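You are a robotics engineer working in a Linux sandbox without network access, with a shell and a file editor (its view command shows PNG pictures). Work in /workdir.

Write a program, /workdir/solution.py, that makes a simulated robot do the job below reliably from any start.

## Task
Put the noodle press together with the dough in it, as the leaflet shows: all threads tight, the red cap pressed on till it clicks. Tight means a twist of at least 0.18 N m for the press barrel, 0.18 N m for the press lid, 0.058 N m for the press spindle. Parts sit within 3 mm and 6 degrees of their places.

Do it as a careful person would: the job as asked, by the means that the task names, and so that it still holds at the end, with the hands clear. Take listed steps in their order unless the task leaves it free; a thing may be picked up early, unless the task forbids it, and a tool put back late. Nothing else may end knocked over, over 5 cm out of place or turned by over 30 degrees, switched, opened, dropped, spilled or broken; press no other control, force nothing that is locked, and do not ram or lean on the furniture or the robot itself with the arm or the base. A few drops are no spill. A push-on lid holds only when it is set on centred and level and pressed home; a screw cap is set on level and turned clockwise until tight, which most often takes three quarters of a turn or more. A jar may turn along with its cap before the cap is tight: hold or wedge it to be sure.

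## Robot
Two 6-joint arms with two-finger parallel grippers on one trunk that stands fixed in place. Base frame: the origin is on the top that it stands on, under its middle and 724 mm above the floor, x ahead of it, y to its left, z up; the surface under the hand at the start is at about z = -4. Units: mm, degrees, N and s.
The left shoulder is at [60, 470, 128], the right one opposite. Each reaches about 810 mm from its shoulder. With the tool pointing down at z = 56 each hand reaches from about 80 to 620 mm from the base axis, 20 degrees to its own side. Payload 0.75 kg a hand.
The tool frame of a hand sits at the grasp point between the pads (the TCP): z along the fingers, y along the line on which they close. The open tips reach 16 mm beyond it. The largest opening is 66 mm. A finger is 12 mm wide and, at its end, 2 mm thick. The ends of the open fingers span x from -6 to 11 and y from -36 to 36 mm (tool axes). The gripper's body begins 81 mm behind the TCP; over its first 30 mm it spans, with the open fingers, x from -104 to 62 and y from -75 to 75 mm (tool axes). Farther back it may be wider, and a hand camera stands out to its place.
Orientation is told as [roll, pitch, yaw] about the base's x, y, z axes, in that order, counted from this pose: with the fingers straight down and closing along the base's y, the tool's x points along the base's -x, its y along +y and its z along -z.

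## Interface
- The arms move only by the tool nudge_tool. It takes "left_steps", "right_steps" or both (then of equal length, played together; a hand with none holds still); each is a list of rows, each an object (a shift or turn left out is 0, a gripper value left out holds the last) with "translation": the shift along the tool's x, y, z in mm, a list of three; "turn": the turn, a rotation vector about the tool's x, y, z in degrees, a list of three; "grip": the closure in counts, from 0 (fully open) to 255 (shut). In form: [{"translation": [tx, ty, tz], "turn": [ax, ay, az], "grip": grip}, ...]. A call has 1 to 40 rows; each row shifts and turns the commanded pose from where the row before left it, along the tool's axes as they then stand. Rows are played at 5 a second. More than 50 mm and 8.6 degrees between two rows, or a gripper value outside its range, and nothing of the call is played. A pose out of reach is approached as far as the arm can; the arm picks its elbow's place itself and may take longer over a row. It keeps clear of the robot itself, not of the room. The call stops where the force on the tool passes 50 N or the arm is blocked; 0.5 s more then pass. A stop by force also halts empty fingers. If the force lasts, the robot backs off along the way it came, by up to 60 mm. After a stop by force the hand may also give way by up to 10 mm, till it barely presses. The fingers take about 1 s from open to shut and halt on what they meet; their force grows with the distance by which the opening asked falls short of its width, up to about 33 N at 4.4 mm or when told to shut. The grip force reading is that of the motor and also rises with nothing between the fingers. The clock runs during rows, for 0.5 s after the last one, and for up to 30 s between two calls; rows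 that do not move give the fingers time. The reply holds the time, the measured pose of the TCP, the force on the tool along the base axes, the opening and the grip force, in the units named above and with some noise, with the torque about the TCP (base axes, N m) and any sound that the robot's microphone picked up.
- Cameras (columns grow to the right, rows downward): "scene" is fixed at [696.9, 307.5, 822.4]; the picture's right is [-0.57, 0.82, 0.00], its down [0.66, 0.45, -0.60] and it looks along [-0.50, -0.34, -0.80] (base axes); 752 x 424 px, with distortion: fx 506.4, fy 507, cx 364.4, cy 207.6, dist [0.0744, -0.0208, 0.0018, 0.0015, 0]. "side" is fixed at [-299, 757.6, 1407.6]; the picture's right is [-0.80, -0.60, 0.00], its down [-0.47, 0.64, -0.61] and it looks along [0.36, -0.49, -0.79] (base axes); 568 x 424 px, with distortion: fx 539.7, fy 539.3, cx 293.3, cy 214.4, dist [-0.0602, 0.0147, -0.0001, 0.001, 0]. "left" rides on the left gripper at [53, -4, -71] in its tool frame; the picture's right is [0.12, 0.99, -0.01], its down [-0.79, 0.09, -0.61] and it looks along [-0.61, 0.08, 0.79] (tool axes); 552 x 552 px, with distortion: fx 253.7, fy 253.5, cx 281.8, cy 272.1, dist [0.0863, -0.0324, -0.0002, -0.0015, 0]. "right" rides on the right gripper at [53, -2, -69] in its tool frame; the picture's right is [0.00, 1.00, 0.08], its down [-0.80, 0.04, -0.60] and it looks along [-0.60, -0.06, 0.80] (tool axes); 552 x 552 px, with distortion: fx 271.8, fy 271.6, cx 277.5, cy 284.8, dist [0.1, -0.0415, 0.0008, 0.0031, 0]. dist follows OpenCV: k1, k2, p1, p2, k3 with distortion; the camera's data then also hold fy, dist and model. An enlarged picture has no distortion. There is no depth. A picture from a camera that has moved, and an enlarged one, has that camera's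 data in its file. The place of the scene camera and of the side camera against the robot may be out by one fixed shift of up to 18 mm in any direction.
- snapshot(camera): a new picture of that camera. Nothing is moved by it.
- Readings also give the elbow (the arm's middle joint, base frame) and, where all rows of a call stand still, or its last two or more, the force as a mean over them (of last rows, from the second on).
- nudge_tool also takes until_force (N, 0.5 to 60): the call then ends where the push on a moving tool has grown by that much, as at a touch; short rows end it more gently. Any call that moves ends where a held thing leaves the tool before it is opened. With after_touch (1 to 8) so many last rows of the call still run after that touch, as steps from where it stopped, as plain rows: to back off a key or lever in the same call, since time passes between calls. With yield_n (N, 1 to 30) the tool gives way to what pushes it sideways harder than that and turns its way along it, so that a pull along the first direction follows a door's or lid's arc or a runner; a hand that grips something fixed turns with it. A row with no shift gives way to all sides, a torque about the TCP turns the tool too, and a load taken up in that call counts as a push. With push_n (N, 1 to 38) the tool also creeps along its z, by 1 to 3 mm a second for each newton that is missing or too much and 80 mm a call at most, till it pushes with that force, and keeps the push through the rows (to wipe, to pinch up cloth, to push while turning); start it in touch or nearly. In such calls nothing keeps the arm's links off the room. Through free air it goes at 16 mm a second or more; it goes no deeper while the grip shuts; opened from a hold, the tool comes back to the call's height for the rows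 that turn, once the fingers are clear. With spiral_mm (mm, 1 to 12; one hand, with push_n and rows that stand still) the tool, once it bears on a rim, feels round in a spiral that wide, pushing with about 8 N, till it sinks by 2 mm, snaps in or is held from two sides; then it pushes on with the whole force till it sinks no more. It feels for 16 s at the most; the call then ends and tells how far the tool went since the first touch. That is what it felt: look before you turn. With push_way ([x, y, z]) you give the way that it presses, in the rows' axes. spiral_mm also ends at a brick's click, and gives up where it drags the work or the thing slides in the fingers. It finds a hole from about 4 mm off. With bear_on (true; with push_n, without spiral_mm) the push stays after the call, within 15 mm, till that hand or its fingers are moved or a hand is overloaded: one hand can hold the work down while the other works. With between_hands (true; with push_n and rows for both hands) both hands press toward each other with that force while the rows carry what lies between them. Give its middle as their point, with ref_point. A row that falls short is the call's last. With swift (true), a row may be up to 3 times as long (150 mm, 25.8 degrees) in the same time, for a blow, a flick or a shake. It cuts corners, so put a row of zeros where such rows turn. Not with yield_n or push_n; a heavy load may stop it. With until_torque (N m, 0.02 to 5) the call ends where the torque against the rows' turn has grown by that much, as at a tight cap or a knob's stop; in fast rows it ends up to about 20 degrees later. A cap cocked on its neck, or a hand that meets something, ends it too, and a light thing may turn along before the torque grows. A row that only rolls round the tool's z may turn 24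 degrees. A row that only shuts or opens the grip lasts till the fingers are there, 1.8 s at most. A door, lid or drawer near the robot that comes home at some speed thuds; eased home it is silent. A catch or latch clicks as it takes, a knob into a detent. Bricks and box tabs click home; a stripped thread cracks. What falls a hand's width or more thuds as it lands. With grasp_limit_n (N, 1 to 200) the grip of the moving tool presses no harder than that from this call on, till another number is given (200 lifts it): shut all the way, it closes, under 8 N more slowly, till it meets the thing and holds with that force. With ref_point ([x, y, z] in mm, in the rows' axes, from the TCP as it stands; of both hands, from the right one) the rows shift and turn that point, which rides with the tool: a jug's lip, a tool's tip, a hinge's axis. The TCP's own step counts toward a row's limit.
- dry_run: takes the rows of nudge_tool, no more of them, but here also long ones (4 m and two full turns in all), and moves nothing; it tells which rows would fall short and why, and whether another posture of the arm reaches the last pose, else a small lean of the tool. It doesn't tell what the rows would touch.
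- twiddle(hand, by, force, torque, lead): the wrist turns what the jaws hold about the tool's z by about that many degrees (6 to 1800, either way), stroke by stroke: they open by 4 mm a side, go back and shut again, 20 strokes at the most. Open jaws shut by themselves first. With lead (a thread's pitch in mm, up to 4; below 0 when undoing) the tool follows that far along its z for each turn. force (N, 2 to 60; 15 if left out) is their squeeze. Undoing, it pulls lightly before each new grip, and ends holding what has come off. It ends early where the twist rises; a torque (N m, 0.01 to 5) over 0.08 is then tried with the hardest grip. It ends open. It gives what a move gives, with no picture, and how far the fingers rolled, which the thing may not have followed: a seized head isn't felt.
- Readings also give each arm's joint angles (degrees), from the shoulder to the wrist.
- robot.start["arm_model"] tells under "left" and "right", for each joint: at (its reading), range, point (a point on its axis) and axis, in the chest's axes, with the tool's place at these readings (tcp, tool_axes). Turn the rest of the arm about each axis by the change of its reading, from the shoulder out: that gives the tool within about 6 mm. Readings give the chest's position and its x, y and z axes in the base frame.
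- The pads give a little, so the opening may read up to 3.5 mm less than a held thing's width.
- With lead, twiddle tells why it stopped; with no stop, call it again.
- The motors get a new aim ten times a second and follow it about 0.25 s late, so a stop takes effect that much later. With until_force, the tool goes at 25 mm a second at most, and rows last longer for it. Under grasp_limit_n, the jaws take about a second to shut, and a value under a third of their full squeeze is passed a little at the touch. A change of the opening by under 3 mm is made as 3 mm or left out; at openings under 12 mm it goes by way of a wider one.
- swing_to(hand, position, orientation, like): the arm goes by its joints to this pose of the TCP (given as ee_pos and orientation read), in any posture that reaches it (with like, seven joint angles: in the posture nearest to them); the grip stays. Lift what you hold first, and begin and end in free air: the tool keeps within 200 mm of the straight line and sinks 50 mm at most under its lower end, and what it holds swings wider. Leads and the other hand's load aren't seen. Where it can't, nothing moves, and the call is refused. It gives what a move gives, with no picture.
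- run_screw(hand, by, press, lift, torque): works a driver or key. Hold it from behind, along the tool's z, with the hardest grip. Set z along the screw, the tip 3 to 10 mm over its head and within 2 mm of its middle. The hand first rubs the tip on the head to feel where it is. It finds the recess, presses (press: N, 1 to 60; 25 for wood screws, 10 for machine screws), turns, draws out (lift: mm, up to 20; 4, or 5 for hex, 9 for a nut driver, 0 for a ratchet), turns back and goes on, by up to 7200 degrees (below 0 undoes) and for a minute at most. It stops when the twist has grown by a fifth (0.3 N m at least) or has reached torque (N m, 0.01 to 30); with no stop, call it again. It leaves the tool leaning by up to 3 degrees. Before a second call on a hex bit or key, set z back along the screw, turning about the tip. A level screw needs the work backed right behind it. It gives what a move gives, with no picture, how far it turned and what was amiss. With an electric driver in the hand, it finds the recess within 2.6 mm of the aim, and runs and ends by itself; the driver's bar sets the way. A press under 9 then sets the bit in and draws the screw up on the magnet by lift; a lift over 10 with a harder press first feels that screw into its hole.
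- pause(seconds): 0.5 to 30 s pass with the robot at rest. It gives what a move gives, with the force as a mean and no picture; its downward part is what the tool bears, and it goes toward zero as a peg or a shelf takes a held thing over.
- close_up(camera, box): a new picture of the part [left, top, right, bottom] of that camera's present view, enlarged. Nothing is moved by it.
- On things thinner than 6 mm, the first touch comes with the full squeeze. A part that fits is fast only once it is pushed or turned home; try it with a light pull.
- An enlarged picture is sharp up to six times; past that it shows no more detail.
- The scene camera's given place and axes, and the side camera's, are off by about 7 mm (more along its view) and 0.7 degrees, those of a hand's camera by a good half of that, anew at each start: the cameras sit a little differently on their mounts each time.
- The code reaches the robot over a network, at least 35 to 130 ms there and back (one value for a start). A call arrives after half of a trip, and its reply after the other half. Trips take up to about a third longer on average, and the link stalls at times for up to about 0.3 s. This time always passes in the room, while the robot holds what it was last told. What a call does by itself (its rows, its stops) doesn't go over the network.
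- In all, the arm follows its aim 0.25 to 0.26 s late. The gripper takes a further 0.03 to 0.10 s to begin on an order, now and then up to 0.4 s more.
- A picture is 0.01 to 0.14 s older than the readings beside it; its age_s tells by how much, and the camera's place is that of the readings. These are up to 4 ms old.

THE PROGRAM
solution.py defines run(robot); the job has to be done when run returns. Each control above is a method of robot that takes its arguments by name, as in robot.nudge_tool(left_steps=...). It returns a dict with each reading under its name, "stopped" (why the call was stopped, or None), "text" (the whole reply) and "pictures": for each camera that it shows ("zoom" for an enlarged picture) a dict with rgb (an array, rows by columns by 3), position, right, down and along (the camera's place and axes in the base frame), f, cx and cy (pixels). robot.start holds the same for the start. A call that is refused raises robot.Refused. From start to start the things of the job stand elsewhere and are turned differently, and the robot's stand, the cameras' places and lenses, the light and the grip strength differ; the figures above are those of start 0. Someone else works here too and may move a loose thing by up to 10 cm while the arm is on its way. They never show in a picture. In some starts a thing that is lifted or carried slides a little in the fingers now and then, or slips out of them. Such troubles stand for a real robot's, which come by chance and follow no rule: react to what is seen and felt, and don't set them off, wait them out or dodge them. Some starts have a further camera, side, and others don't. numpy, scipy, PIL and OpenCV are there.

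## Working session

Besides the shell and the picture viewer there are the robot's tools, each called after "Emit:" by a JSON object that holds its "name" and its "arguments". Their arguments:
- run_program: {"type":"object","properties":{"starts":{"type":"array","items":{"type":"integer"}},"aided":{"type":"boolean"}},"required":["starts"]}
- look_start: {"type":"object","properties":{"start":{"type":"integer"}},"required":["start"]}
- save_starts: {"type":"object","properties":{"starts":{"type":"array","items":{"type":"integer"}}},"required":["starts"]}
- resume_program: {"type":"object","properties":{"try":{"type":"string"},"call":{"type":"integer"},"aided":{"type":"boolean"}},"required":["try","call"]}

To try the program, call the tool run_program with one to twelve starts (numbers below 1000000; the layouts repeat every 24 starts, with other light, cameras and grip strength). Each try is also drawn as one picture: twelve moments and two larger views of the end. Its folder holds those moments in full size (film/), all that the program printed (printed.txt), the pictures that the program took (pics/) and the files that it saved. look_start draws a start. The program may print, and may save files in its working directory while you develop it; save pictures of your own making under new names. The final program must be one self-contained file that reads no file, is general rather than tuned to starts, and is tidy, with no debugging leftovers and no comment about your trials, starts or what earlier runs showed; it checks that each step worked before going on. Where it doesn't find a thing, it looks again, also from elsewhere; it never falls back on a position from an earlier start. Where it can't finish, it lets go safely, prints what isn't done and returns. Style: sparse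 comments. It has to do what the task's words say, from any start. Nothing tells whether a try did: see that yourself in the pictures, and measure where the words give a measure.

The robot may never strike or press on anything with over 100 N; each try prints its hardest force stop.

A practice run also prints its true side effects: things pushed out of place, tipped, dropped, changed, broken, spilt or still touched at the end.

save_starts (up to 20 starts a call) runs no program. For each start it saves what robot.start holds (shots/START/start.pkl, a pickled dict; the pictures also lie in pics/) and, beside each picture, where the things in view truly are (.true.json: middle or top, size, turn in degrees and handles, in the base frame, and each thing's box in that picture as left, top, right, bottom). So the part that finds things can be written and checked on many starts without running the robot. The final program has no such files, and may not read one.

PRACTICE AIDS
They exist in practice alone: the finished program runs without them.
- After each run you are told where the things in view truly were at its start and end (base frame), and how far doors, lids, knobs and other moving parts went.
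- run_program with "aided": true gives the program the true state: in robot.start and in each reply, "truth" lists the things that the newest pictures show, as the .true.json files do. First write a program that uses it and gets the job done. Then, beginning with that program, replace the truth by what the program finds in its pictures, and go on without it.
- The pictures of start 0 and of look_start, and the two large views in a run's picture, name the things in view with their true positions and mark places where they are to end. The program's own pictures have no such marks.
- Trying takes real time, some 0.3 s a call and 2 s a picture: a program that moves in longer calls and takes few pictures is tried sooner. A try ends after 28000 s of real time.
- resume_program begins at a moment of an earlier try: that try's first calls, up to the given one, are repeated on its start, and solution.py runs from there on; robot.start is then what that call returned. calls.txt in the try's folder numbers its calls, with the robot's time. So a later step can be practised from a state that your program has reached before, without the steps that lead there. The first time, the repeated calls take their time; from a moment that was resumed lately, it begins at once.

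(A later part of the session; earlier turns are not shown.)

Emit:
{"name": "run_program", "arguments": {"starts": [115,116,117,118,119,120,121,122], "aided": true}}

```text
start 115: the program ran to its end; ended at 1196 s after 584 calls; force stops 0; side effects: none; picture: runs/032_start115/film.png
truly, at the start (base frame, mm): noodle press stand middle [311.0, 29.0, 39.0], turned 101.0 degrees; brass noodle die middle [190.0, 168.0, 8.0], turned 107.0 degrees; noodle dough middle [362.0, -83.0, 27.0], turned 61.0 degrees; white piston middle [256.0, 298.0, 16.0], turned 21.0 degrees; black cross handle middle [314.0, -287.0, 18.0], turned -78.0 degrees; press barrel middle [451.0, 301.0, 31.0], turned -76.0 degrees; press lid middle [502.0, -327.0, 18.0], turned -91.0 degrees; press spindle middle [444.0, -308.0, 47.0], turned -99.0 degrees; red end cap middle [207.0, -152.0, 11.0], turned 0.0 degrees; beech board middle [349.0, -35.0, 8.0], turned -87.0 degrees; noodle press leaflet middle [613.0, -36.0, 125.0], turned -87.0 degrees
truly, at the end (base frame, mm): noodle press stand middle [387.0, -153.0, 39.0], turned 80.0 degrees; brass noodle die middle [387.0, -152.0, 75.0], turned 89.0 degrees; noodle dough middle [385.0, -154.0, 103.0], turned 64.0 degrees; white piston middle [387.0, -152.0, 139.0], turned -16.0 degrees; black cross handle middle [387.0, -153.0, 222.0], turned 138.0 degrees; press barrel middle [387.0, -153.0, 108.0], turned -134.0 degrees; press lid middle [387.0, -153.0, 156.0], turned -85.0 degrees; press spindle middle [387.0, -153.0, 195.0], turned -42.0 degrees; red end cap middle [387.0, -153.0, 237.0], turned -180.0 degrees; napkin middle [629.0, 429.0, 13.0], its own corners [[592.0, 311.0, 2.0], [625.0, 392.0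, -7.0], [659.0, 521.0, -7.0], [579.0, 402.0, 18.0]], 17% lying open
The noodle press is assembled.
calls 584 real 1547

start 116: the program ran to its end; ended at 1195 s after 561 calls; force stops 0; side effects: none; picture: runs/032_start116/film.png
truly, at the start (base frame, mm): noodle press stand middle [321.0, 12.0, 40.0], turned -76.0 degrees; brass noodle die middle [131.0, 56.0, 10.0], turned 56.0 degrees; noodle dough middle [331.0, 169.0, 29.0], turned 178.0 degrees; white piston middle [232.0, 176.0, 18.0], turned 23.0 degrees; black cross handle middle [255.0, -249.0, 19.0], turned -94.0 degrees; press barrel middle [295.0, 299.0, 33.0], turned -91.0 degrees; press lid middle [384.0, -295.0, 20.0], turned -127.0 degrees; press spindle middle [347.0, -233.0, 48.0], turned 153.0 degrees; red end cap middle [116.0, 127.0, 13.0], turned -149.0 degrees; beech board middle [269.0, -6.0, 10.0], turned -86.0 degrees; noodle press leaflet middle [535.0, 3.0, 127.0], turned -86.0 degrees
truly, at the end (base frame, mm): noodle press stand middle [199.0, -101.0, 40.0], turned -83.0 degrees; brass noodle die middle [198.0, -101.0, 76.0], turned 71.0 degrees; noodle dough middle [198.0, -104.0, 104.0], turned 160.0 degrees; white piston middle [199.0, -101.0, 140.0], turned -21.0 degrees; black cross handle middle [199.0, -101.0, 222.0], turned 120.0 degrees; press barrel middle [199.0, -101.0, 108.0], turned 166.0 degrees; press lid middle [199.0, -101.0, 156.0], turned -63.0 degrees; press spindle middle [199.0, -101.0, 195.0], turned 31.0 degrees; red end cap middle [199.0, -101.0, 236.0], turned -101.0 degrees; napkin middle [542.0, 469.0, 15.0], its own corners [[507.0, 350.0, 4.0], [538.0, 431.0, -5.0], [570.0, 561.0, -5.0], [493.0, 440.0, 20.0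]], 17% lying open
Setback: there is no room to take the barrel
The noodle press is assembled.
calls 561 real 1546

start 117: the program ran to its end; ended at 1222 s after 585 calls; force stops 0; side effects: none; picture: runs/032_start117/film.png
truly, at the start (base frame, mm): noodle press stand middle [359.0, -29.0, 41.0], turned 20.0 degrees; brass noodle die middle [228.0, 264.0, 11.0], turned 18.0 degrees; noodle dough middle [433.0, 350.0, 30.0], turned 107.0 degrees; white piston middle [236.0, 363.0, 18.0], turned -92.0 degrees; black cross handle middle [247.0, -221.0, 20.0], turned 81.0 degrees; press barrel middle [432.0, 234.0, 34.0], turned 97.0 degrees; press lid middle [379.0, -169.0, 20.0], turned -45.0 degrees; press spindle middle [362.0, -265.0, 49.0], turned 62.0 degrees; red end cap middle [242.0, -136.0, 14.0], turned -147.0 degrees; beech board middle [314.0, -1.0, 11.0], turned -97.0 degrees; noodle press leaflet middle [581.0, -63.0, 127.0], turned -97.0 degrees
truly, at the end (base frame, mm): noodle press stand middle [234.0, -74.0, 41.0], turned 16.0 degrees; brass noodle die middle [235.0, -74.0, 77.0], turned -90.0 degrees; noodle dough middle [232.0, -76.0, 106.0], turned 62.0 degrees; black cross handle middle [234.0, -74.0, 225.0], turned 150.0 degrees; press barrel middle [234.0, -74.0, 110.0], turned 141.0 degrees; press lid middle [234.0, -74.0, 158.0], turned -96.0 degrees; press spindle middle [234.0, -74.0, 198.0], turned -119.0 degrees; red end cap middle [234.0, -74.0, 240.0], turned -45.0 degrees; napkin middle [674.0, 393.0, 16.0], its own corners [[618.0, 283.0, 4.0], [663.0, 357.0, -5.0], [719.0, 479.0, -5.0], [620.0, 375.0, 21.0]], 17% lying open
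The noodle press is assembled.
calls 585 real 1566

start 118: the program ran to its end; ended at 1193 s after 542 calls; force stops 0; side effects: none; picture: runs/032_start118/film.png
truly, at the start (base frame, mm): noodle press stand middle [370.0, 15.0, 42.0], turned -75.0 degrees; brass noodle die middle [186.0, 228.0, 10.0], turned -58.0 degrees; noodle dough middle [332.0, 187.0, 30.0], turned -98.0 degrees; white piston middle [244.0, 14.0, 18.0], turned 109.0 degrees; black cross handle middle [350.0, -278.0, 20.0], turned 96.0 degrees; press barrel middle [414.0, 325.0, 34.0], turned 36.0 degrees; press lid middle [447.0, -154.0, 20.0], turned -16.0 degrees; press spindle middle [457.0, -265.0, 51.0], turned 167.0 degrees; red end cap middle [198.0, 52.0, 13.0], turned -107.0 degrees; beech board middle [353.0, -33.0, 10.0], turned -83.0 degrees; noodle press leaflet middle [621.0, -1.0, 126.0], turned -83.0 degrees
truly, at the end (base frame, mm): noodle press stand middle [313.0, -112.0, 42.0], turned -88.0 degrees; brass noodle die middle [314.0, -113.0, 80.0], turned -100.0 degrees; noodle dough middle [310.0, -111.0, 110.0], turned -108.0 degrees; white piston middle [313.0, -113.0, 148.0], turned 80.0 degrees; black cross handle middle [313.0, -112.0, 235.0], turned -23.0 degrees; press barrel middle [313.0, -112.0, 115.0], turned 29.0 degrees; press lid middle [313.0, -112.0, 165.0], turned -89.0 degrees; press spindle middle [313.0, -112.0, 207.0], turned 161.0 degrees; red end cap middle [313.0, -112.0, 251.0], turned 78.0 degrees; napkin middle [606.0, 464.0, 14.0], its own corners [[578.0, 343.0, 3.0], [605.0, 426.0, -6.0], [630.0, 558.0, -6.0], [559.0, 433.0, 19.0]], 17% lying open
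Setback: the barrel is not where it was
The noodle press is assembled.
calls 542 real 1606

start 119: the program ran to its end; ended at 1382 s after 663 calls; force stops 0; side effects: none; picture: runs/032_start119/film.png
truly, at the start (base frame, mm): noodle press stand middle [381.0, -54.0, 37.0], turned 79.0 degrees; brass noodle die middle [266.0, 83.0, 7.0], turned 105.0 degrees; noodle dough middle [436.0, 268.0, 26.0], turned 173.0 degrees; white piston middle [265.0, 268.0, 14.0], turned -73.0 degrees; black cross handle middle [310.0, -295.0, 16.0], turned 78.0 degrees; press barrel middle [513.0, 216.0, 28.0], turned -70.0 degrees; press lid middle [394.0, -370.0, 16.0], turned 67.0 degrees; press spindle middle [441.0, -331.0, 45.0], turned -25.0 degrees; red end cap middle [250.0, -164.0, 10.0], turned -168.0 degrees; beech board middle [364.0, -72.0, 7.0], turned -91.0 degrees; noodle press leaflet middle [628.0, -90.0, 123.0], turned -91.0 degrees
truly, at the end (base frame, mm): noodle press stand middle [313.0, -139.0, 37.0], turned 76.0 degrees; brass noodle die middle [313.0, -139.0, 73.0], turned 80.0 degrees; noodle dough middle [311.0, -142.0, 102.0], turned 157.0 degrees; white piston middle [312.0, -139.0, 138.0], turned -63.0 degrees; black cross handle middle [313.0, -139.0, 222.0], turned 158.0 degrees; press barrel middle [313.0, -139.0, 107.0], turned 22.0 degrees; press lid middle [313.0, -139.0, 155.0], turned -9.0 degrees; press spindle middle [313.0, -139.0, 195.0], turned -116.0 degrees; red end cap middle [313.0, -139.0, 237.0], turned 30.0 degrees; napkin middle [674.0, 373.0, 11.0], its own corners [[630.0, 257.0, 0.0], [667.0, 336.0, -9.0], [710.0, 463.0, -9.0], [623.0, 349.0, 16.0]], 17% lying open; beech board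 middle [364.0, -72.0, 7.0], turned -91.0 degrees
Setback: the barrel is not where it was
Setback: the die is not where it was
The noodle press is assembled.
calls 663 real 1728

start 120: the program ran to its end; ended at 1246 s after 587 calls; force stops 0; side effects: none; picture: runs/032_start120/film.png
truly, at the start (base frame, mm): noodle press stand middle [399.0, -136.0, 42.0], turned -6.0 degrees; brass noodle die middle [240.0, -102.0, 12.0], turned -10.0 degrees; noodle dough middle [354.0, 313.0, 30.0], turned -97.0 degrees; white piston middle [220.0, 215.0, 19.0], turned -142.0 degrees; black cross handle middle [345.0, -275.0, 21.0], turned 83.0 degrees; press barrel middle [319.0, 236.0, 34.0], turned -105.0 degrees; press lid middle [379.0, 137.0, 21.0], turned -150.0 degrees; press spindle middle [454.0, -255.0, 50.0], turned 60.0 degrees; red end cap middle [273.0, -237.0, 14.0], turned -34.0 degrees; beech board middle [360.0, -31.0, 12.0], turned -86.0 degrees; noodle press leaflet middle [632.0, -47.0, 128.0], turned -87.0 degrees
truly, at the end (base frame, mm): noodle press stand middle [359.0, -123.0, 42.0], turned -16.0 degrees; brass noodle die middle [360.0, -123.0, 77.0], turned 26.0 degrees; noodle dough middle [359.0, -125.0, 106.0], turned 175.0 degrees; white piston middle [359.0, -123.0, 141.0], turned 166.0 degrees; black cross handle middle [360.0, -123.0, 224.0], turned 113.0 degrees; press barrel middle [359.0, -123.0, 110.0], turned -50.0 degrees; press lid middle [359.0, -123.0, 158.0], turned 131.0 degrees; press spindle middle [359.0, -123.0, 197.0], turned 116.0 degrees; red end cap middle [359.0, -123.0, 239.0], turned 130.0 degrees; napkin middle [628.0, 441.0, 16.0], its own corners [[594.0, 322.0, 5.0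], [624.0, 403.0, -4.0], [655.0, 533.0, -4.0], [579.0, 412.0, 21.0]], 17% lying open
The noodle press is assembled.
calls 587 real 1627

start 121: the program ran to its end; ended at 1451 s after 672 calls; force stops 0; side effects: none; picture: runs/032_start121/film.png
truly, at the start (base frame, mm): noodle press stand middle [402.0, -17.0, 38.0], turned -30.0 degrees; brass noodle die middle [271.0, 133.0, 8.0], turned 33.0 degrees; noodle dough middle [326.0, -157.0, 27.0], turned 34.0 degrees; white piston middle [240.0, 238.0, 16.0], turned 157.0 degrees; black cross handle middle [328.0, -301.0, 17.0], turned -85.0 degrees; press barrel middle [400.0, 196.0, 31.0], turned 72.0 degrees; press lid middle [500.0, -319.0, 18.0], turned 106.0 degrees; press spindle middle [443.0, -331.0, 46.0], turned -158.0 degrees; red end cap middle [287.0, -26.0, 11.0], turned 147.0 degrees; napkin middle [630.0, 422.0, 13.0], its own corners [[597.0, 302.0, 1.0], [627.0, 384.0, -8.0], [656.0, 515.0, -8.0], [581.0, 393.0, 18.0]], 17% lying open; beech board middle [346.0, -62.0, 8.0], turned -85.0 degrees
truly, at the end (base frame, mm): noodle press stand middle [402.0, -191.0, 38.0], turned -59.0 degrees; brass noodle die middle [402.0, -191.0, 74.0], turned 42.0 degrees; noodle dough middle [399.0, -191.0, 103.0], turned 91.0 degrees; white piston middle [402.0, -192.0, 139.0], turned 116.0 degrees; black cross handle middle [402.0, -191.0, 222.0], turned 144.0 degrees; press barrel middle [402.0, -191.0, 107.0], turned 132.0 degrees; press lid middle [402.0, -191.0, 155.0], turned -41.0 degrees; press spindle middle [402.0, -191.0, 195.0], turned 147.0 degrees; red end cap middle [402.0, -191.0, 237.0], turned -60.0 degrees; napkin middle [630.0, 422.0, 13.0],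 its own corners [[597.0, 302.0, 1.0], [627.0, 384.0, -8.0], [656.0, 515.0, -8.0], [581.0, 393.0, 18.0]], 17% lying open; beech board middle [345.0, -62.0, 8.0], turned -85.0 degrees
Setback: the left arm was stopped: stopped in row 7 (left hand): the held thing left the tool; the commanded pose is now the measured one
Setback: the right arm was stopped: stopped in row 7 (right hand): the held thing left the tool; the commanded pose is now the measured one
Setback: the piston is not where it was
The noodle press is assembled.
calls 672 real 1807

start 122: the program ran to its end; ended at 1384 s after 638 calls; force stops 0; side effects: none; picture: runs/032_start122/film.png
truly, at the start (base frame, mm): noodle press stand middle [343.0, -61.0, 47.0], turned 5.0 degrees; brass noodle die middle [214.0, 89.0, 16.0], turned -26.0 degrees; noodle dough middle [482.0, 29.0, 36.0], turned -49.0 degrees; white piston middle [222.0, 203.0, 24.0], turned -62.0 degrees; black cross handle middle [316.0, -270.0, 26.0], turned 90.0 degrees; press barrel middle [452.0, 265.0, 40.0], turned -63.0 degrees; press lid middle [370.0, -181.0, 26.0], turned -115.0 degrees; press spindle middle [421.0, -266.0, 56.0], turned 99.0 degrees; red end cap middle [278.0, 153.0, 19.0], turned 11.0 degrees; beech board middle [357.0, -27.0, 16.0], turned -90.0 degrees; noodle press leaflet middle [621.0, -42.0, 133.0], turned -90.0 degrees
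truly, at the end (base frame, mm): noodle press stand middle [271.0, -98.0, 47.0], turned -7.0 degrees; brass noodle die middle [271.0, -98.0, 84.0], turned -43.0 degrees; noodle dough middle [271.0, -101.0, 113.0], turned -25.0 degrees; white piston middle [271.0, -97.0, 150.0], turned -54.0 degrees; black cross handle middle [271.0, -98.0, 236.0], turned -70.0 degrees; press barrel middle [271.0, -98.0, 118.0], turned 17.0 degrees; press lid middle [271.0, -98.0, 167.0], turned -72.0 degrees; press spindle middle [271.0, -98.0, 208.0], turned -164.0 degrees; red end cap middle [271.0, -98.0, 251.0], turned 30.0 degrees; napkin middle [662.0, 422.0, 21.0], its own corners [[618.0, 306.0, 9.0], [655.0, 385.0, 0.0], [696.0, 512.0, 0.0], [610.0, 397.0, 26.0]], 17% lying open
Setback: the barrel is not where it was
The noodle press is assembled.
calls 638 real 1746
```

```bash
cd /workdir && ls src && awk 'length>120' src/[a-w]_*.py | head; cat build.sh; wc -l src/*.py
```

```text
a_base.py
b_shapes.py
c_parts.py
d_fit.py
e_arm.py
f_calib.py
g_world.py
h_sight.py
i_seek.py
j_hands.py
k_plan.py
l_press.py
m_job.py
x0.py
x1.py
x10.py
x11.py
x12.py
x13.py
x14.py
x15.py
x2.py
x3.py
x4.py
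x5.py
x6.py
x7.py
x8.py
x9.py
x_dev.py
xx.py
#!/bin/bash
# build.sh [experiment] : with an argument, appends the dev instrumentation and the experiment
cd /workdir; if [ -n "$1" ]; then cat src/[a-w]_*.py src/x_dev.py src/$1.py > solution.py; else cat src/[a-w]_*.py > solution.py; fi; python -c "compile(open('solution.py').read(),'s','exec')"
    93 src/a_base.py
   147 src/b_shapes.py
    25 src/c_parts.py
   182 src/d_fit.py
   233 src/e_arm.py
    96 src/f_calib.py
   213 src/g_world.py
   166 src/h_sight.py
   160 src/i_seek.py
   141 src/j_hands.py
   172 src/k_plan.py
   182 src/l_press.py
    89 src/m_job.py
    44 src/x0.py
    44 src/x1.py
    20 src/x10.py
    26 src/x11.py
    20 src/x12.py
     2 src/x13.py
    22 src/x14.py
    10 src/x15.py
    21 src/x2.py
    57 src/x3.py
    24 src/x4.py
    17 src/x5.py
    28 src/x6.py
    19 src/x7.py
    30 src/x8.py
    20 src/x9.py
   117 src/x_dev.py
     0 src/xx.py
  2420 total
```

```bash
cd /workdir && ./build.sh && wc solution.py && cat src/a_base.py src/b_shapes.py src/c_parts.py src/d_fit.py
```

```text
 1899 11261 94401 solution.py
import collections
import functools
import itertools
import math

import cv2
import numpy as np
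from scipy.spatial.transform import Rotation

X, Y, Z = np.eye(3)
DOWN = np.diag([-1.0, 1.0, -1.0])


# ---------------------------------------------------------------- frames

def unit(v):
    return v / np.maximum(np.linalg.norm(v, axis=-1, keepdims=True), 1e-12)


def length(v):
    return float(np.linalg.norm(v))


def apart(a, b):
    """The distance between points as seen from above."""
    return np.linalg.norm((np.asarray(a) - b)[..., :2], axis=-1)


def best_of(marked):
    return max(marked, key=lambda entry: entry[0])


def rot(vector):
    return cv2.Rodrigues(np.asarray(vector, float))[0]


def rotvec(matrix):
    return Rotation.from_matrix(matrix[:3, :3]).as_rotvec()


def frame(axes=None, at=(0, 0, 0)):
    m = np.eye(4)
    if axes is not None:
        m[:3, :3] = axes[:3, :3]
    m[:3, 3] = at
    return m


def rigid(m):
    """The frame with its axes set square again."""
    return frame(rot(rotvec(m)), m[:3, 3])


def shift(x=0.0, y=0.0, z=0.0):
    return frame(at=(x, y, z))


def turn(axis, degrees):
    return frame(rot(np.asarray(axis) * math.radians(degrees)))


def inv(m):
    return frame(m[:3, :3].T, -m[:3, :3].T @ m[:3, 3])


def carry(m, points):
    return np.asarray(points, float) @ m[:3, :3].T + m[:3, 3]


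def moved(m, twist):
    """The frame shifted by twist[:3] and turned about its own origin by twist[3:]."""
    return frame(rot(twist[3:6]) @ m[:3, :3], m[:3, 3] + twist[:3])


def difference(a, b):
    return np.r_[a[:3, 3] - b[:3, 3], rotvec(a[:3, :3] @ b[:3, :3].T)]


def angle_between(a, b):
    return math.degrees(math.atan2(length(np.cross(a, b)), float(np.dot(a, b))))


def heading(v):
    return math.degrees(math.atan2(v[1], v[0]))


def wrapped(degrees, period=360.0):
    return (degrees + period / 2) % period - period / 2


def swing(a, b):
    """The least rotation that takes direction a to direction b."""
    return turn(unit(np.cross(a, b)), angle_between(a, b))


# ---------------------------------------------------------------- shapes

class Lathe:
    """A solid of revolution, given to within rough mm by an anticlockwise outline of (radius, height)."""

    def __init__(self, outline, place=None, smooth=(), rough=0.1):
        self.a, self.rough = np.array(outline, float), rough
        self.d = np.roll(self.a, -1, axis=0) - self.a
        self.normal = unit(self.d[:, ::-1] * [1, -1])
        self.corner_normal = unit(self.normal + np.roll(self.normal, 1, axis=0))
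        self.creases = [i for i, (r, _) in enumerate(self.a) if r > 0 and i not in smooth]
        self.place = np.eye(4) if place is None else place

    def edges(self, eye, step):
        """Points, tangents, outward normals and outline positions of creases and silhouettes."""
        spot, phi, normal, upright = [], [], [], []
        far, toward = math.hypot(eye[0], eye[1]), math.atan2(eye[1], eye[0])
        for i, (r, z) in enumerate(self.a):
            count = int(np.clip(2 * math.pi * r / step, 12, 120)) if r > 0 else 0
            ring = (np.arange(count) + 0.37 * i) * 2 * math.pi / max(count, 1)
            if i not in self.creases:
                facing = np.c_[far * np.cos(ring - toward) - r, 0 * ring + eye[2] - z] @ self.normal[[i - 1, i]].T
                ring = ring[facing.prod(axis=1) < 0]
            spot += [i] * len(ring)
            phi += list(ring)
            normal += [self.corner_normal[i]] * len(ring)
            upright += [False] * len(ring)
        for i, (a, d, n) in enumerate(zip(self.a, self.d, self.normal)):
            reach = n[0] * a[0] + n[1] * (a[1] - eye[2])
            if n[0] > 0.05 and abs(reach) < n[0] * far:
                count = max(1, round(length(d) / step))
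                for side in (-1, 1):
                    spot += list(i + (np.arange(count) + 0.5) / count)
                    phi += [toward + side * math.acos(reach / (n[0] * far))] * count
                    normal += [n] * count
                    upright += [True] * count
        spot, phi = np.array(spot, float), np.array(phi)
        out = np.c_[np.cos(phi), np.sin(phi), 0 * phi]
        along = spun(unit(self.d[spot.astype(int)]), out)
        tangents = np.where(np.array(upright)[:, None], along, np.cross(Z, out))
        return spun(self.outline_at(spot), out), tangents, spun(np.array(normal), out), spot

    def outline_at(self, spot):
        return self.a[spot.astype(int)] + self.d[spot.astype(int)] * (spot % 1)[:, None]

    def on_outline(self, r, z):
        r, z = r - self.a[:, 0], z - self.a[:, 1]
        along = (r * self.d[:, 0] + z * self.d[:, 1]) / (self.d ** 2).sum(1)
        return (along >= 0) & (along <= 1) & (abs(r * self.normal[:, 0] + z * self.normal[:, 1]) < 0.01)

    def hides(self, points, eye):
        (x, y, z), (dx, dy, dz) = points.T[:, :, None], (eye - points).T[:, :, None]
        nr, nz = self.normal.T
        rest = (self.normal * self.a).sum(1) - nz * z
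        a = nr ** 2 * (dx * dx + dy * dy) - (nz * dz) ** 2 + 1e-9
        b = nr ** 2 * (x * dx + y * dy) + rest * nz * dz
        root = np.sqrt(np.maximum(b * b - a * (nr ** 2 * (x * x + y * y) - rest ** 2), 0))
        t = np.array([-b - root, -b + root]) / a
        hit = (t > 0) & (t < 1) & self.on_outline(np.hypot(x + t * dx, y + t * dy), z + t * dz)
        return hit.any(axis=(0, 2))


class Square(Lathe):
    """Like a Lathe, but of square section; the outline gives half the width."""

    FACES = np.array([X, Y, -X, -Y])

    def edges(self, eye, step):
        rows = []
        for out in self.FACES:
            side = np.cross(Z, out)
            for i in self.creases:
                (r, z), (nr, nz) = self.a[i], self.corner_normal[i]
                for u in np.linspace(-0.8, 0.8, max(3, round(2 * r / step))):
                    rows.append((r * (out + u * side) + z * Z, side, nr * out + nz * Z, i))
            for i, (a, d, n) in enumerate(zip(self.a, self.d, self.normal)):
                if a[0] > 0 and abs(n[0]) > 0.9:
                    for u in np.linspace(0.1, 0.9, max(3, round(length(d) / step))):
                        r, z = a + u * d
                        rows.append((r * (out + side) + z * Z, Z, n[0] * (out + side), i + u))
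        return tuple(np.array(column, float) for column in zip(*rows))

    def hides(self, points, eye):
        (x, y, z), (dx, dy, dz) = points.T[:, :, None], (eye - points).T[:, :, None]
        nr, nz = self.normal.T
        r, dr = np.array([x, y, -x, -y]), np.array([dx, dy, -dx, -dy])
        t = ((self.normal * self.a).sum(1) - nr * r - nz * z) / (nr * dr + nz * dz + 1e-9)
        wide = np.maximum(abs(x + t * dx), abs(y + t * dy))
        return ((t > 0) & (t < 1) & self.on_outline(wide, z + t * dz)).any(axis=(0, 2))


class Fingers:
    """The outline of both fingers as the hand's own camera sees it, in the tool frame."""

    CORNERS = np.array([[16.27, 18.98, -24], [8.49, 1.68, 15.09], [8.56, 0.01, 15.04],
                        [-1.19, -0.11, 14.79], [-22.61, 5.85, -44]])
    place, rough = np.eye(4), 0.1

    def __init__(self, gap):
        self.sides = [(self.CORNERS + Y * gap / 2) * [1, side, 1] for side in (-1, 1)]

    def edges(self, eye, step):
        rows = [(a + u * (b - a), unit(b - a), Z, 0)
                for side in self.sides for a, b, count in zip(side, side[1:], (24, 2, 12, 24))
                for u in np.linspace(0, 1, count + 2)[1:-1]]
        return tuple(np.array(column, float) for column in zip(*rows))

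    def hides(self, points, eye):
        return np.zeros(len(points), bool)

    def cover(self, view, tool):
        for side in self.sides:
            p = view.project(carry(tool, side))
            p[[0, 4]] = p[[1, 3]] + 12000 * unit(p[[0, 4]] - p[[1, 3]])
            cv2.fillPoly(view.free, [np.int32(p)], 0)
            cv2.polylines(view.free, [np.int32(p)], False, 0, 7)


def spun(rz, out):
    return out * rz[:, :1] + Z * rz[:, 1:]


class Body:
    """A shape, which is a list of solids, at a pose and a scale."""

    def __init__(self, solids, pose, scale):
        self.solids, self.pose, self.scale = solids, pose, scale

    def local(self, solid, points):
        return carry(np.linalg.inv(solid.place), carry(inv(self.pose), points) / self.scale)

    def hides(self, points, eye):
        return np.any([s.hides(self.local(s, points), self.local(s, eye)) for s in self.solids], axis=0)

    def edges(self, eye, step):
        """Points and tangents of the edges that can be seen from eye."""
        found = []
        for k, solid in enumerate(self.solids):
            points, tangents, normals, spot = solid.edges(self.local(solid, eye), step)
            axes = (self.pose @ solid.place)[:3, :3].T
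            points = carry(self.pose, carry(solid.place, points) * self.scale)
            found.append((points, tangents @ axes, normals @ axes, spot + 100 * k))
        points, tangents, normals, spot = map(np.concatenate, zip(*found))
        seen = ~self.hides(points + 0.08 * normals, eye)
        return points[seen], tangents[seen], spot[seen]


# ---------------------------------------------------------------- the press's shapes, at full scale

STAND = [Lathe([(54, 0), (70, 0), (72, 3.3), (72, 10), (70.05, 13.1), (53.95, 13.1), (51.95, 10.4), (51.95, 3.3)],
               smooth=(0, 1)),
         Lathe([(19, 54.3), (35.9, 54.3), (35.9, 62), (26.3, 62), (26.3, 72), (25.2, 74), (23.7, 72.7), (23.7, 70),
                (19, 70)], smooth=(4, 7))]
DIE = [Lathe([(0, 0), (22, 0), (22.9, 0.9), (22.9, 9.1), (22.05, 10), (0, 10)], smooth=(1,))]
BARREL = [Lathe([(28.1, 0), (30.5, 0), (30.5, 15), (28.5, 17.1), (27, 17.1), (27, 82.8), (26.9, 94.3), (26.1, 95),
                 (24.7, 95), (23.6, 94), (23.6, 12.1), (27.1, 12.1), (27.1, 1)])]
DOUGH = [Lathe([(0, 0), (13.5, 0.1), (17.5, 2.1), (19.4, 6.2), (19.7, 25), (19.5, 43.5), (17.7, 47.8), (14, 49.9),
                (0, 50)], smooth=range(9), rough=0.9)]
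PISTON = [Lathe([(0, 0), (21.9, 0), (22.9, 1), (22.9, 10.9), (21.9, 12), (7, 12), (7, 24.9), (6, 26), (0, 26)],
                smooth=(1,))]
LID = [Lathe([(27.2, 0), (31, 0), (31, 15.9), (29, 18), (13, 18), (12.9, 29.9), (7.8, 30), (6.5, 28.8), (6.5, 12),
              (27.2, 12)], smooth=(8,))]
SPINDLE = [Lathe([(0, 0), (5.4, 0), (6, 0.6), (6, 55), (10.72, 55), (10.72, 67.1), (0, 67.1)], smooth=(1,)),
           Lathe([(0, 80.6), (2.96, 80.6), (2.96, 90.2), (2, 91.3), (0, 91.3)], smooth=(1,)),
           Square([(0, 67.25), (4.27, 67.25), (4.27, 80.45), (0, 80.45)])]
HANDLE = [Square([(5.35, -7), (10.4, -7), (10.4, 7), (5.35, 7)], shift(z=7))] + [
    Lathe([(0, 10.4), (4.1, 10.4), (4.1, 26), (6.7, 26), (6.7, 64), (4.8, 66), (0, 66)], shift(z=7) @ turn(Y, way))
    for way in (90, -90)]
CAP = [Lathe([(0, 0), (10.05, 0), (10.05, 10.8), (6.7, 15.05), (3.6, 16.25), (0, 16.45)], smooth=(3, 4), rough=0.2)]
BOARD = np.array([170.0, 410.0, 12.0])  # half its depth, half its length, its thickness


# ---------------------------------------------------------------- fitting shapes to edges

class View:
    """A picture without distortion, with the camera's pose and a mask of what the fingers leave free."""

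    def __init__(self, rgb, f, centre, pose, free=None):
        self.rgb, self.f, self.centre, self.pose = rgb, f, np.array(centre, float), pose
        self.free = np.ones(rgb.shape[:2], np.uint8) if free is None else free

    @property
    def eye(self):
        return self.pose[:3, 3]

    def project(self, points):
        p = (np.asarray(points, float) - self.eye) @ self.pose[:3, :3]
        return p[..., :2] / np.maximum(p[..., 2:], 1e-3) * self.f + self.centre

    def rays(self, pixels):
        p = (np.asarray(pixels, float) - self.centre) / self.f
        return np.concatenate([p, np.ones_like(p[..., :1])], axis=-1) @ self.pose[:3, :3].T

    def on_level(self, pixels, z):
        rays = self.rays(pixels)
        return self.eye + rays * (z - self.eye[2]) / np.minimum(rays[..., 2:], -1e-3)

    def shows(self, points):
        return lookup(self.free, self.project(points)) > 0

    def pixel_size(self, point):
        return float((point - self.eye) @ self.pose[:3, 2]) / self.f

    @functools.lru_cache(maxsize=6)
    def blurred(self, sigma):
        return cv2.GaussianBlur(cv2.LUT(self.rgb, np.log(np.arange(25, 281, dtype=np.float32))), (0, 0), sigma)

    @functools.lru_cache(maxsize=8)
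    def slants(self, sigma):
        """At each pixel, the doubled angle of the edge there as a vector, short where the edge is faint."""
        dy, dx = np.gradient(self.blurred(0.7 * sigma), axis=(0, 1))
        xx, yy, xy = (np.einsum("ijk,ijk->ij", a, b) for a, b in ((dx, dx), (dy, dy), (dx, dy)))
        field = np.dstack([xx - yy, 2 * xy]) / (xx + yy + np.float32(0.04 / sigma) ** 2)[..., None]
        return cv2.GaussianBlur(field, (0, 0), 0.7 * sigma) * self.free[..., None]

    def normals(self, points, tangents):
        return unit(self.project(points + 0.01 * tangents) - self.project(points))[:, ::-1] * [1, -1]

    def likeness(self, points, normals, sigma):
        """From -1 to 1, how well the edges at these points agree with the given normals."""
        nx, ny = normals.T
        found = lookup(self.slants(sigma), self.project(points))
        return (found * np.c_[nx * nx - ny * ny, 2 * nx * ny]).sum(-1).mean(-1)

    def crossings(self, pixels, normals, reach, most=8):
        """Offsets and strengths of the sharp edges met along each normal."""
        pitch = max(1, round(reach / 14))
        offsets = np.arange(-math.ceil(reach / pitch) - 3, math.ceil(reach / pitch) + 4) * pitch
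        line = pixels[:, None] + offsets[:, None] * normals[:, None]
        image, aside = self.blurred(0.6 * pitch), normals[:, None, ::-1] * [pitch, -pitch]
        profile = np.mean([cv2.remap(image, np.float32(line + k * aside), None, cv2.INTER_LINEAR,
                                     borderMode=cv2.BORDER_REPLICATE) for k in (-3, -1.5, 0, 1.5, 3)], axis=0)
        slope = np.gradient(profile, axis=1)
        tint = slope - slope.mean(axis=2, keepdims=True)
        slope = np.sqrt((slope ** 2 + 3 * tint ** 2).mean(axis=2))
        sharp = slope - cv2.erode(slope, np.ones((1, 7), np.uint8))
        left, mid, right = slope[:, :-2], slope[:, 1:-1], slope[:, 2:]
        peak = (mid > left) & (mid >= right) & (lookup(self.free, line[:, 1:-1]) > 0)
        strength = peak * sharp[:, 1:-1] ** 2 / (sharp[:, 1:-1] ** 2 + 0.018 ** 2)
        at = offsets[1:-1] + peak * pitch * (right - left) / np.maximum(2 * (2 * mid - left - right), 1e-9)
        best = np.argsort(-strength, axis=1)[:, :most]
        return np.take_along_axis(at, best, 1), np.take_along_axis(strength, best, 1)


def lookup(image, pixels):
    u, v = np.moveaxis(np.rint(np.clip(pixels, -1, 1e5)).astype(int), -1, 0)
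    inside = (u >= 0) & (v >= 0) & (u < image.shape[1]) & (v < image.shape[0])
    return image[v * inside, u * inside] * inside.reshape(inside.shape + (1,) * (image.ndim - 2))


def outline(view, body, others=(), spacing=6.0):
    """The body's unhidden edge points, with their pixels and their normals in the picture."""
    step = max(0.8, spacing * abs(view.pixel_size(body.pose[:3, 3])))
    points, tangents, spot = body.edges(view.eye, step)
    seen = view.shows(points)
    for other in others:
        seen[seen] = ~other.hides(points[seen] + 0.3 * unit(view.eye - points[seen]), view.eye)
    return points[seen], view.project(points[seen]), view.normals(points[seen], tangents[seen]), spot[seen]


def agreement(view, bodies, shifts, sigma, others=(), most=120):
    """How well the bodies' outline agrees with the view's edges, for each of many shifts."""
    points, _, normals, _ = map(np.concatenate, zip(*[outline(view, body, [*bodies[:k], *bodies[k + 1:], *others])
                                                      for k, body in enumerate(bodies)]))
    if len(points) < 10:
        return np.zeros(len(shifts))
    some = np.linspace(0, len(points) - 1, min(most, len(points))).astype(int)
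    return view.likeness(points[some] + shifts[:, None], normals[some], sigma)


def likeliest(view, guesses, shifts, others=()):
    """The guess, a list of bodies, that agrees best with the view when moved by one of the evenly spaced shifts."""
    pitch = length(shifts[1] - shifts[0]) / abs(view.pixel_size(guesses[0][-1].pose[:3, 3]))
    sigma = np.clip(round(1.6 * pitch) / 2, 1, 8)
    marks = np.array([agreement(view, bodies, shifts, sigma, others) for bodies in guesses])
    which, where = np.unravel_index(np.argmax(marks), marks.shape)
    return [Body(body.solids, shift(*shifts[where]) @ body.pose, body.scale) for body in guesses[which]]


def level_grid(reach, pitch):
    steps = np.arange(-math.ceil(reach / pitch), math.ceil(reach / pitch) + 1) * pitch
    return np.stack(np.meshgrid(steps, steps, [0.0]), -1).reshape(-1, 3)


class Fit:
    """Finds the x, within spread of zero, for which the bodies place(x) lie best on the views' edges."""

    def __init__(self, views, place, spread, others=(), rounds=(1, 0.5, 0.2, 0.05), paired=False):
        self.views, self.place, self.others, self.paired = views, place, list(others), paired
        self.spread = np.array(spread, float)
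        self.u = np.zeros(len(spread))
        self.support, self.count = 0.0, 0
        self.random = np.random.default_rng(0)
        for share in rounds:
            self.improve(share)
        self.x = self.u * self.spread
        self.bodies = place(self.x)
        self.pose = self.bodies[0].pose

    def measure(self, share):
        bodies = self.place(self.u * self.spread)
        nudged = [self.place((self.u + 1e-3 * e) * self.spread) for e in np.eye(len(self.u))]
        for k, body in enumerate(bodies):
            for view in [self.views[k]] if self.paired else self.views:
                points, pixels, normals, _ = outline(view, body, bodies[:k] + bodies[k + 1:] + self.others)
                if len(points) < 5:
                    continue
                local = carry(inv(body.pose), points) / body.scale
                slope = np.array([((view.project(carry(b[k].pose, local * b[k].scale)) - pixels) * normals).sum(1)
                                  for b in nudged]).T * 1e3
                wobble = share * math.sqrt((slope ** 2).sum(1).mean())
                blur = max(0.7, 0.2 * wobble, body.solids[0].rough / view.pixel_size(points.mean(0)))
                at, strength = view.crossings(pixels, normals, min(max(2.5 * wobble + 3, 3 * blur), 60))
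                yield slope / blur, at / blur, strength

    def improve(self, share):
        found = list(self.measure(share))
        if not found:
            self.support, self.count = 0.0, 0
            return
        slope, at, strength = map(np.concatenate, zip(*found))
        size = len(self.u)
        trust = min(0.5, 80 / len(at))

        def match(steps, width):
            return strength * np.exp(-0.5 * ((at - (steps @ slope.T)[..., None]) / width) ** 2)

        def merit(steps, width):
            return trust * match(steps, width).max(2).sum(1) - 0.25 * ((self.u + steps) ** 2).sum(1)

        steps = self.random.normal(0, share, (150 if share > 0.1 else 5, size))
        steps = np.vstack([np.zeros(size), steps[np.argsort(-merit(steps, 2.0))[:11]]])
        for width in (2.0, 2.0, 1.6, 1.3, 1.0, 1.0, 1.0):
            weights = match(steps, width)
            weights /= weights.sum(2, keepdims=True) + 0.25
            total = weights.sum(2)
            stiffness = trust * (slope.T * total[:, None]) @ slope
            pull = trust * (weights * at).sum(2) @ slope - 0.5 * self.u
            steps = np.linalg.solve(stiffness + 0.5 * np.eye(size), pull[..., None])[..., 0]
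        best = int(np.argmax(merit(steps, 1.0)))
        self.u = self.u + steps[best]
        self.support, self.count = float(match(steps[best:best + 1], 1.5).max(2).mean()), len(at)
        self.covariance = np.linalg.inv(stiffness[best] + 0.01 * np.eye(size)) * np.outer(self.spread, self.spread)


def fit_rigid(views, bodies, centre, spread, others=()):
    """Fit the bodies as one, shifting them along and turning them about the axes of centre."""
    def motion(x):
        return centre @ moved(np.eye(4), x) @ inv(centre)

    return Fit(views, lambda x: [Body(b.solids, motion(x) @ b.pose, b.scale) for b in bodies], spread, others,
               rounds=(1, 0.6, 0.3, 0.12, 0.05))
```

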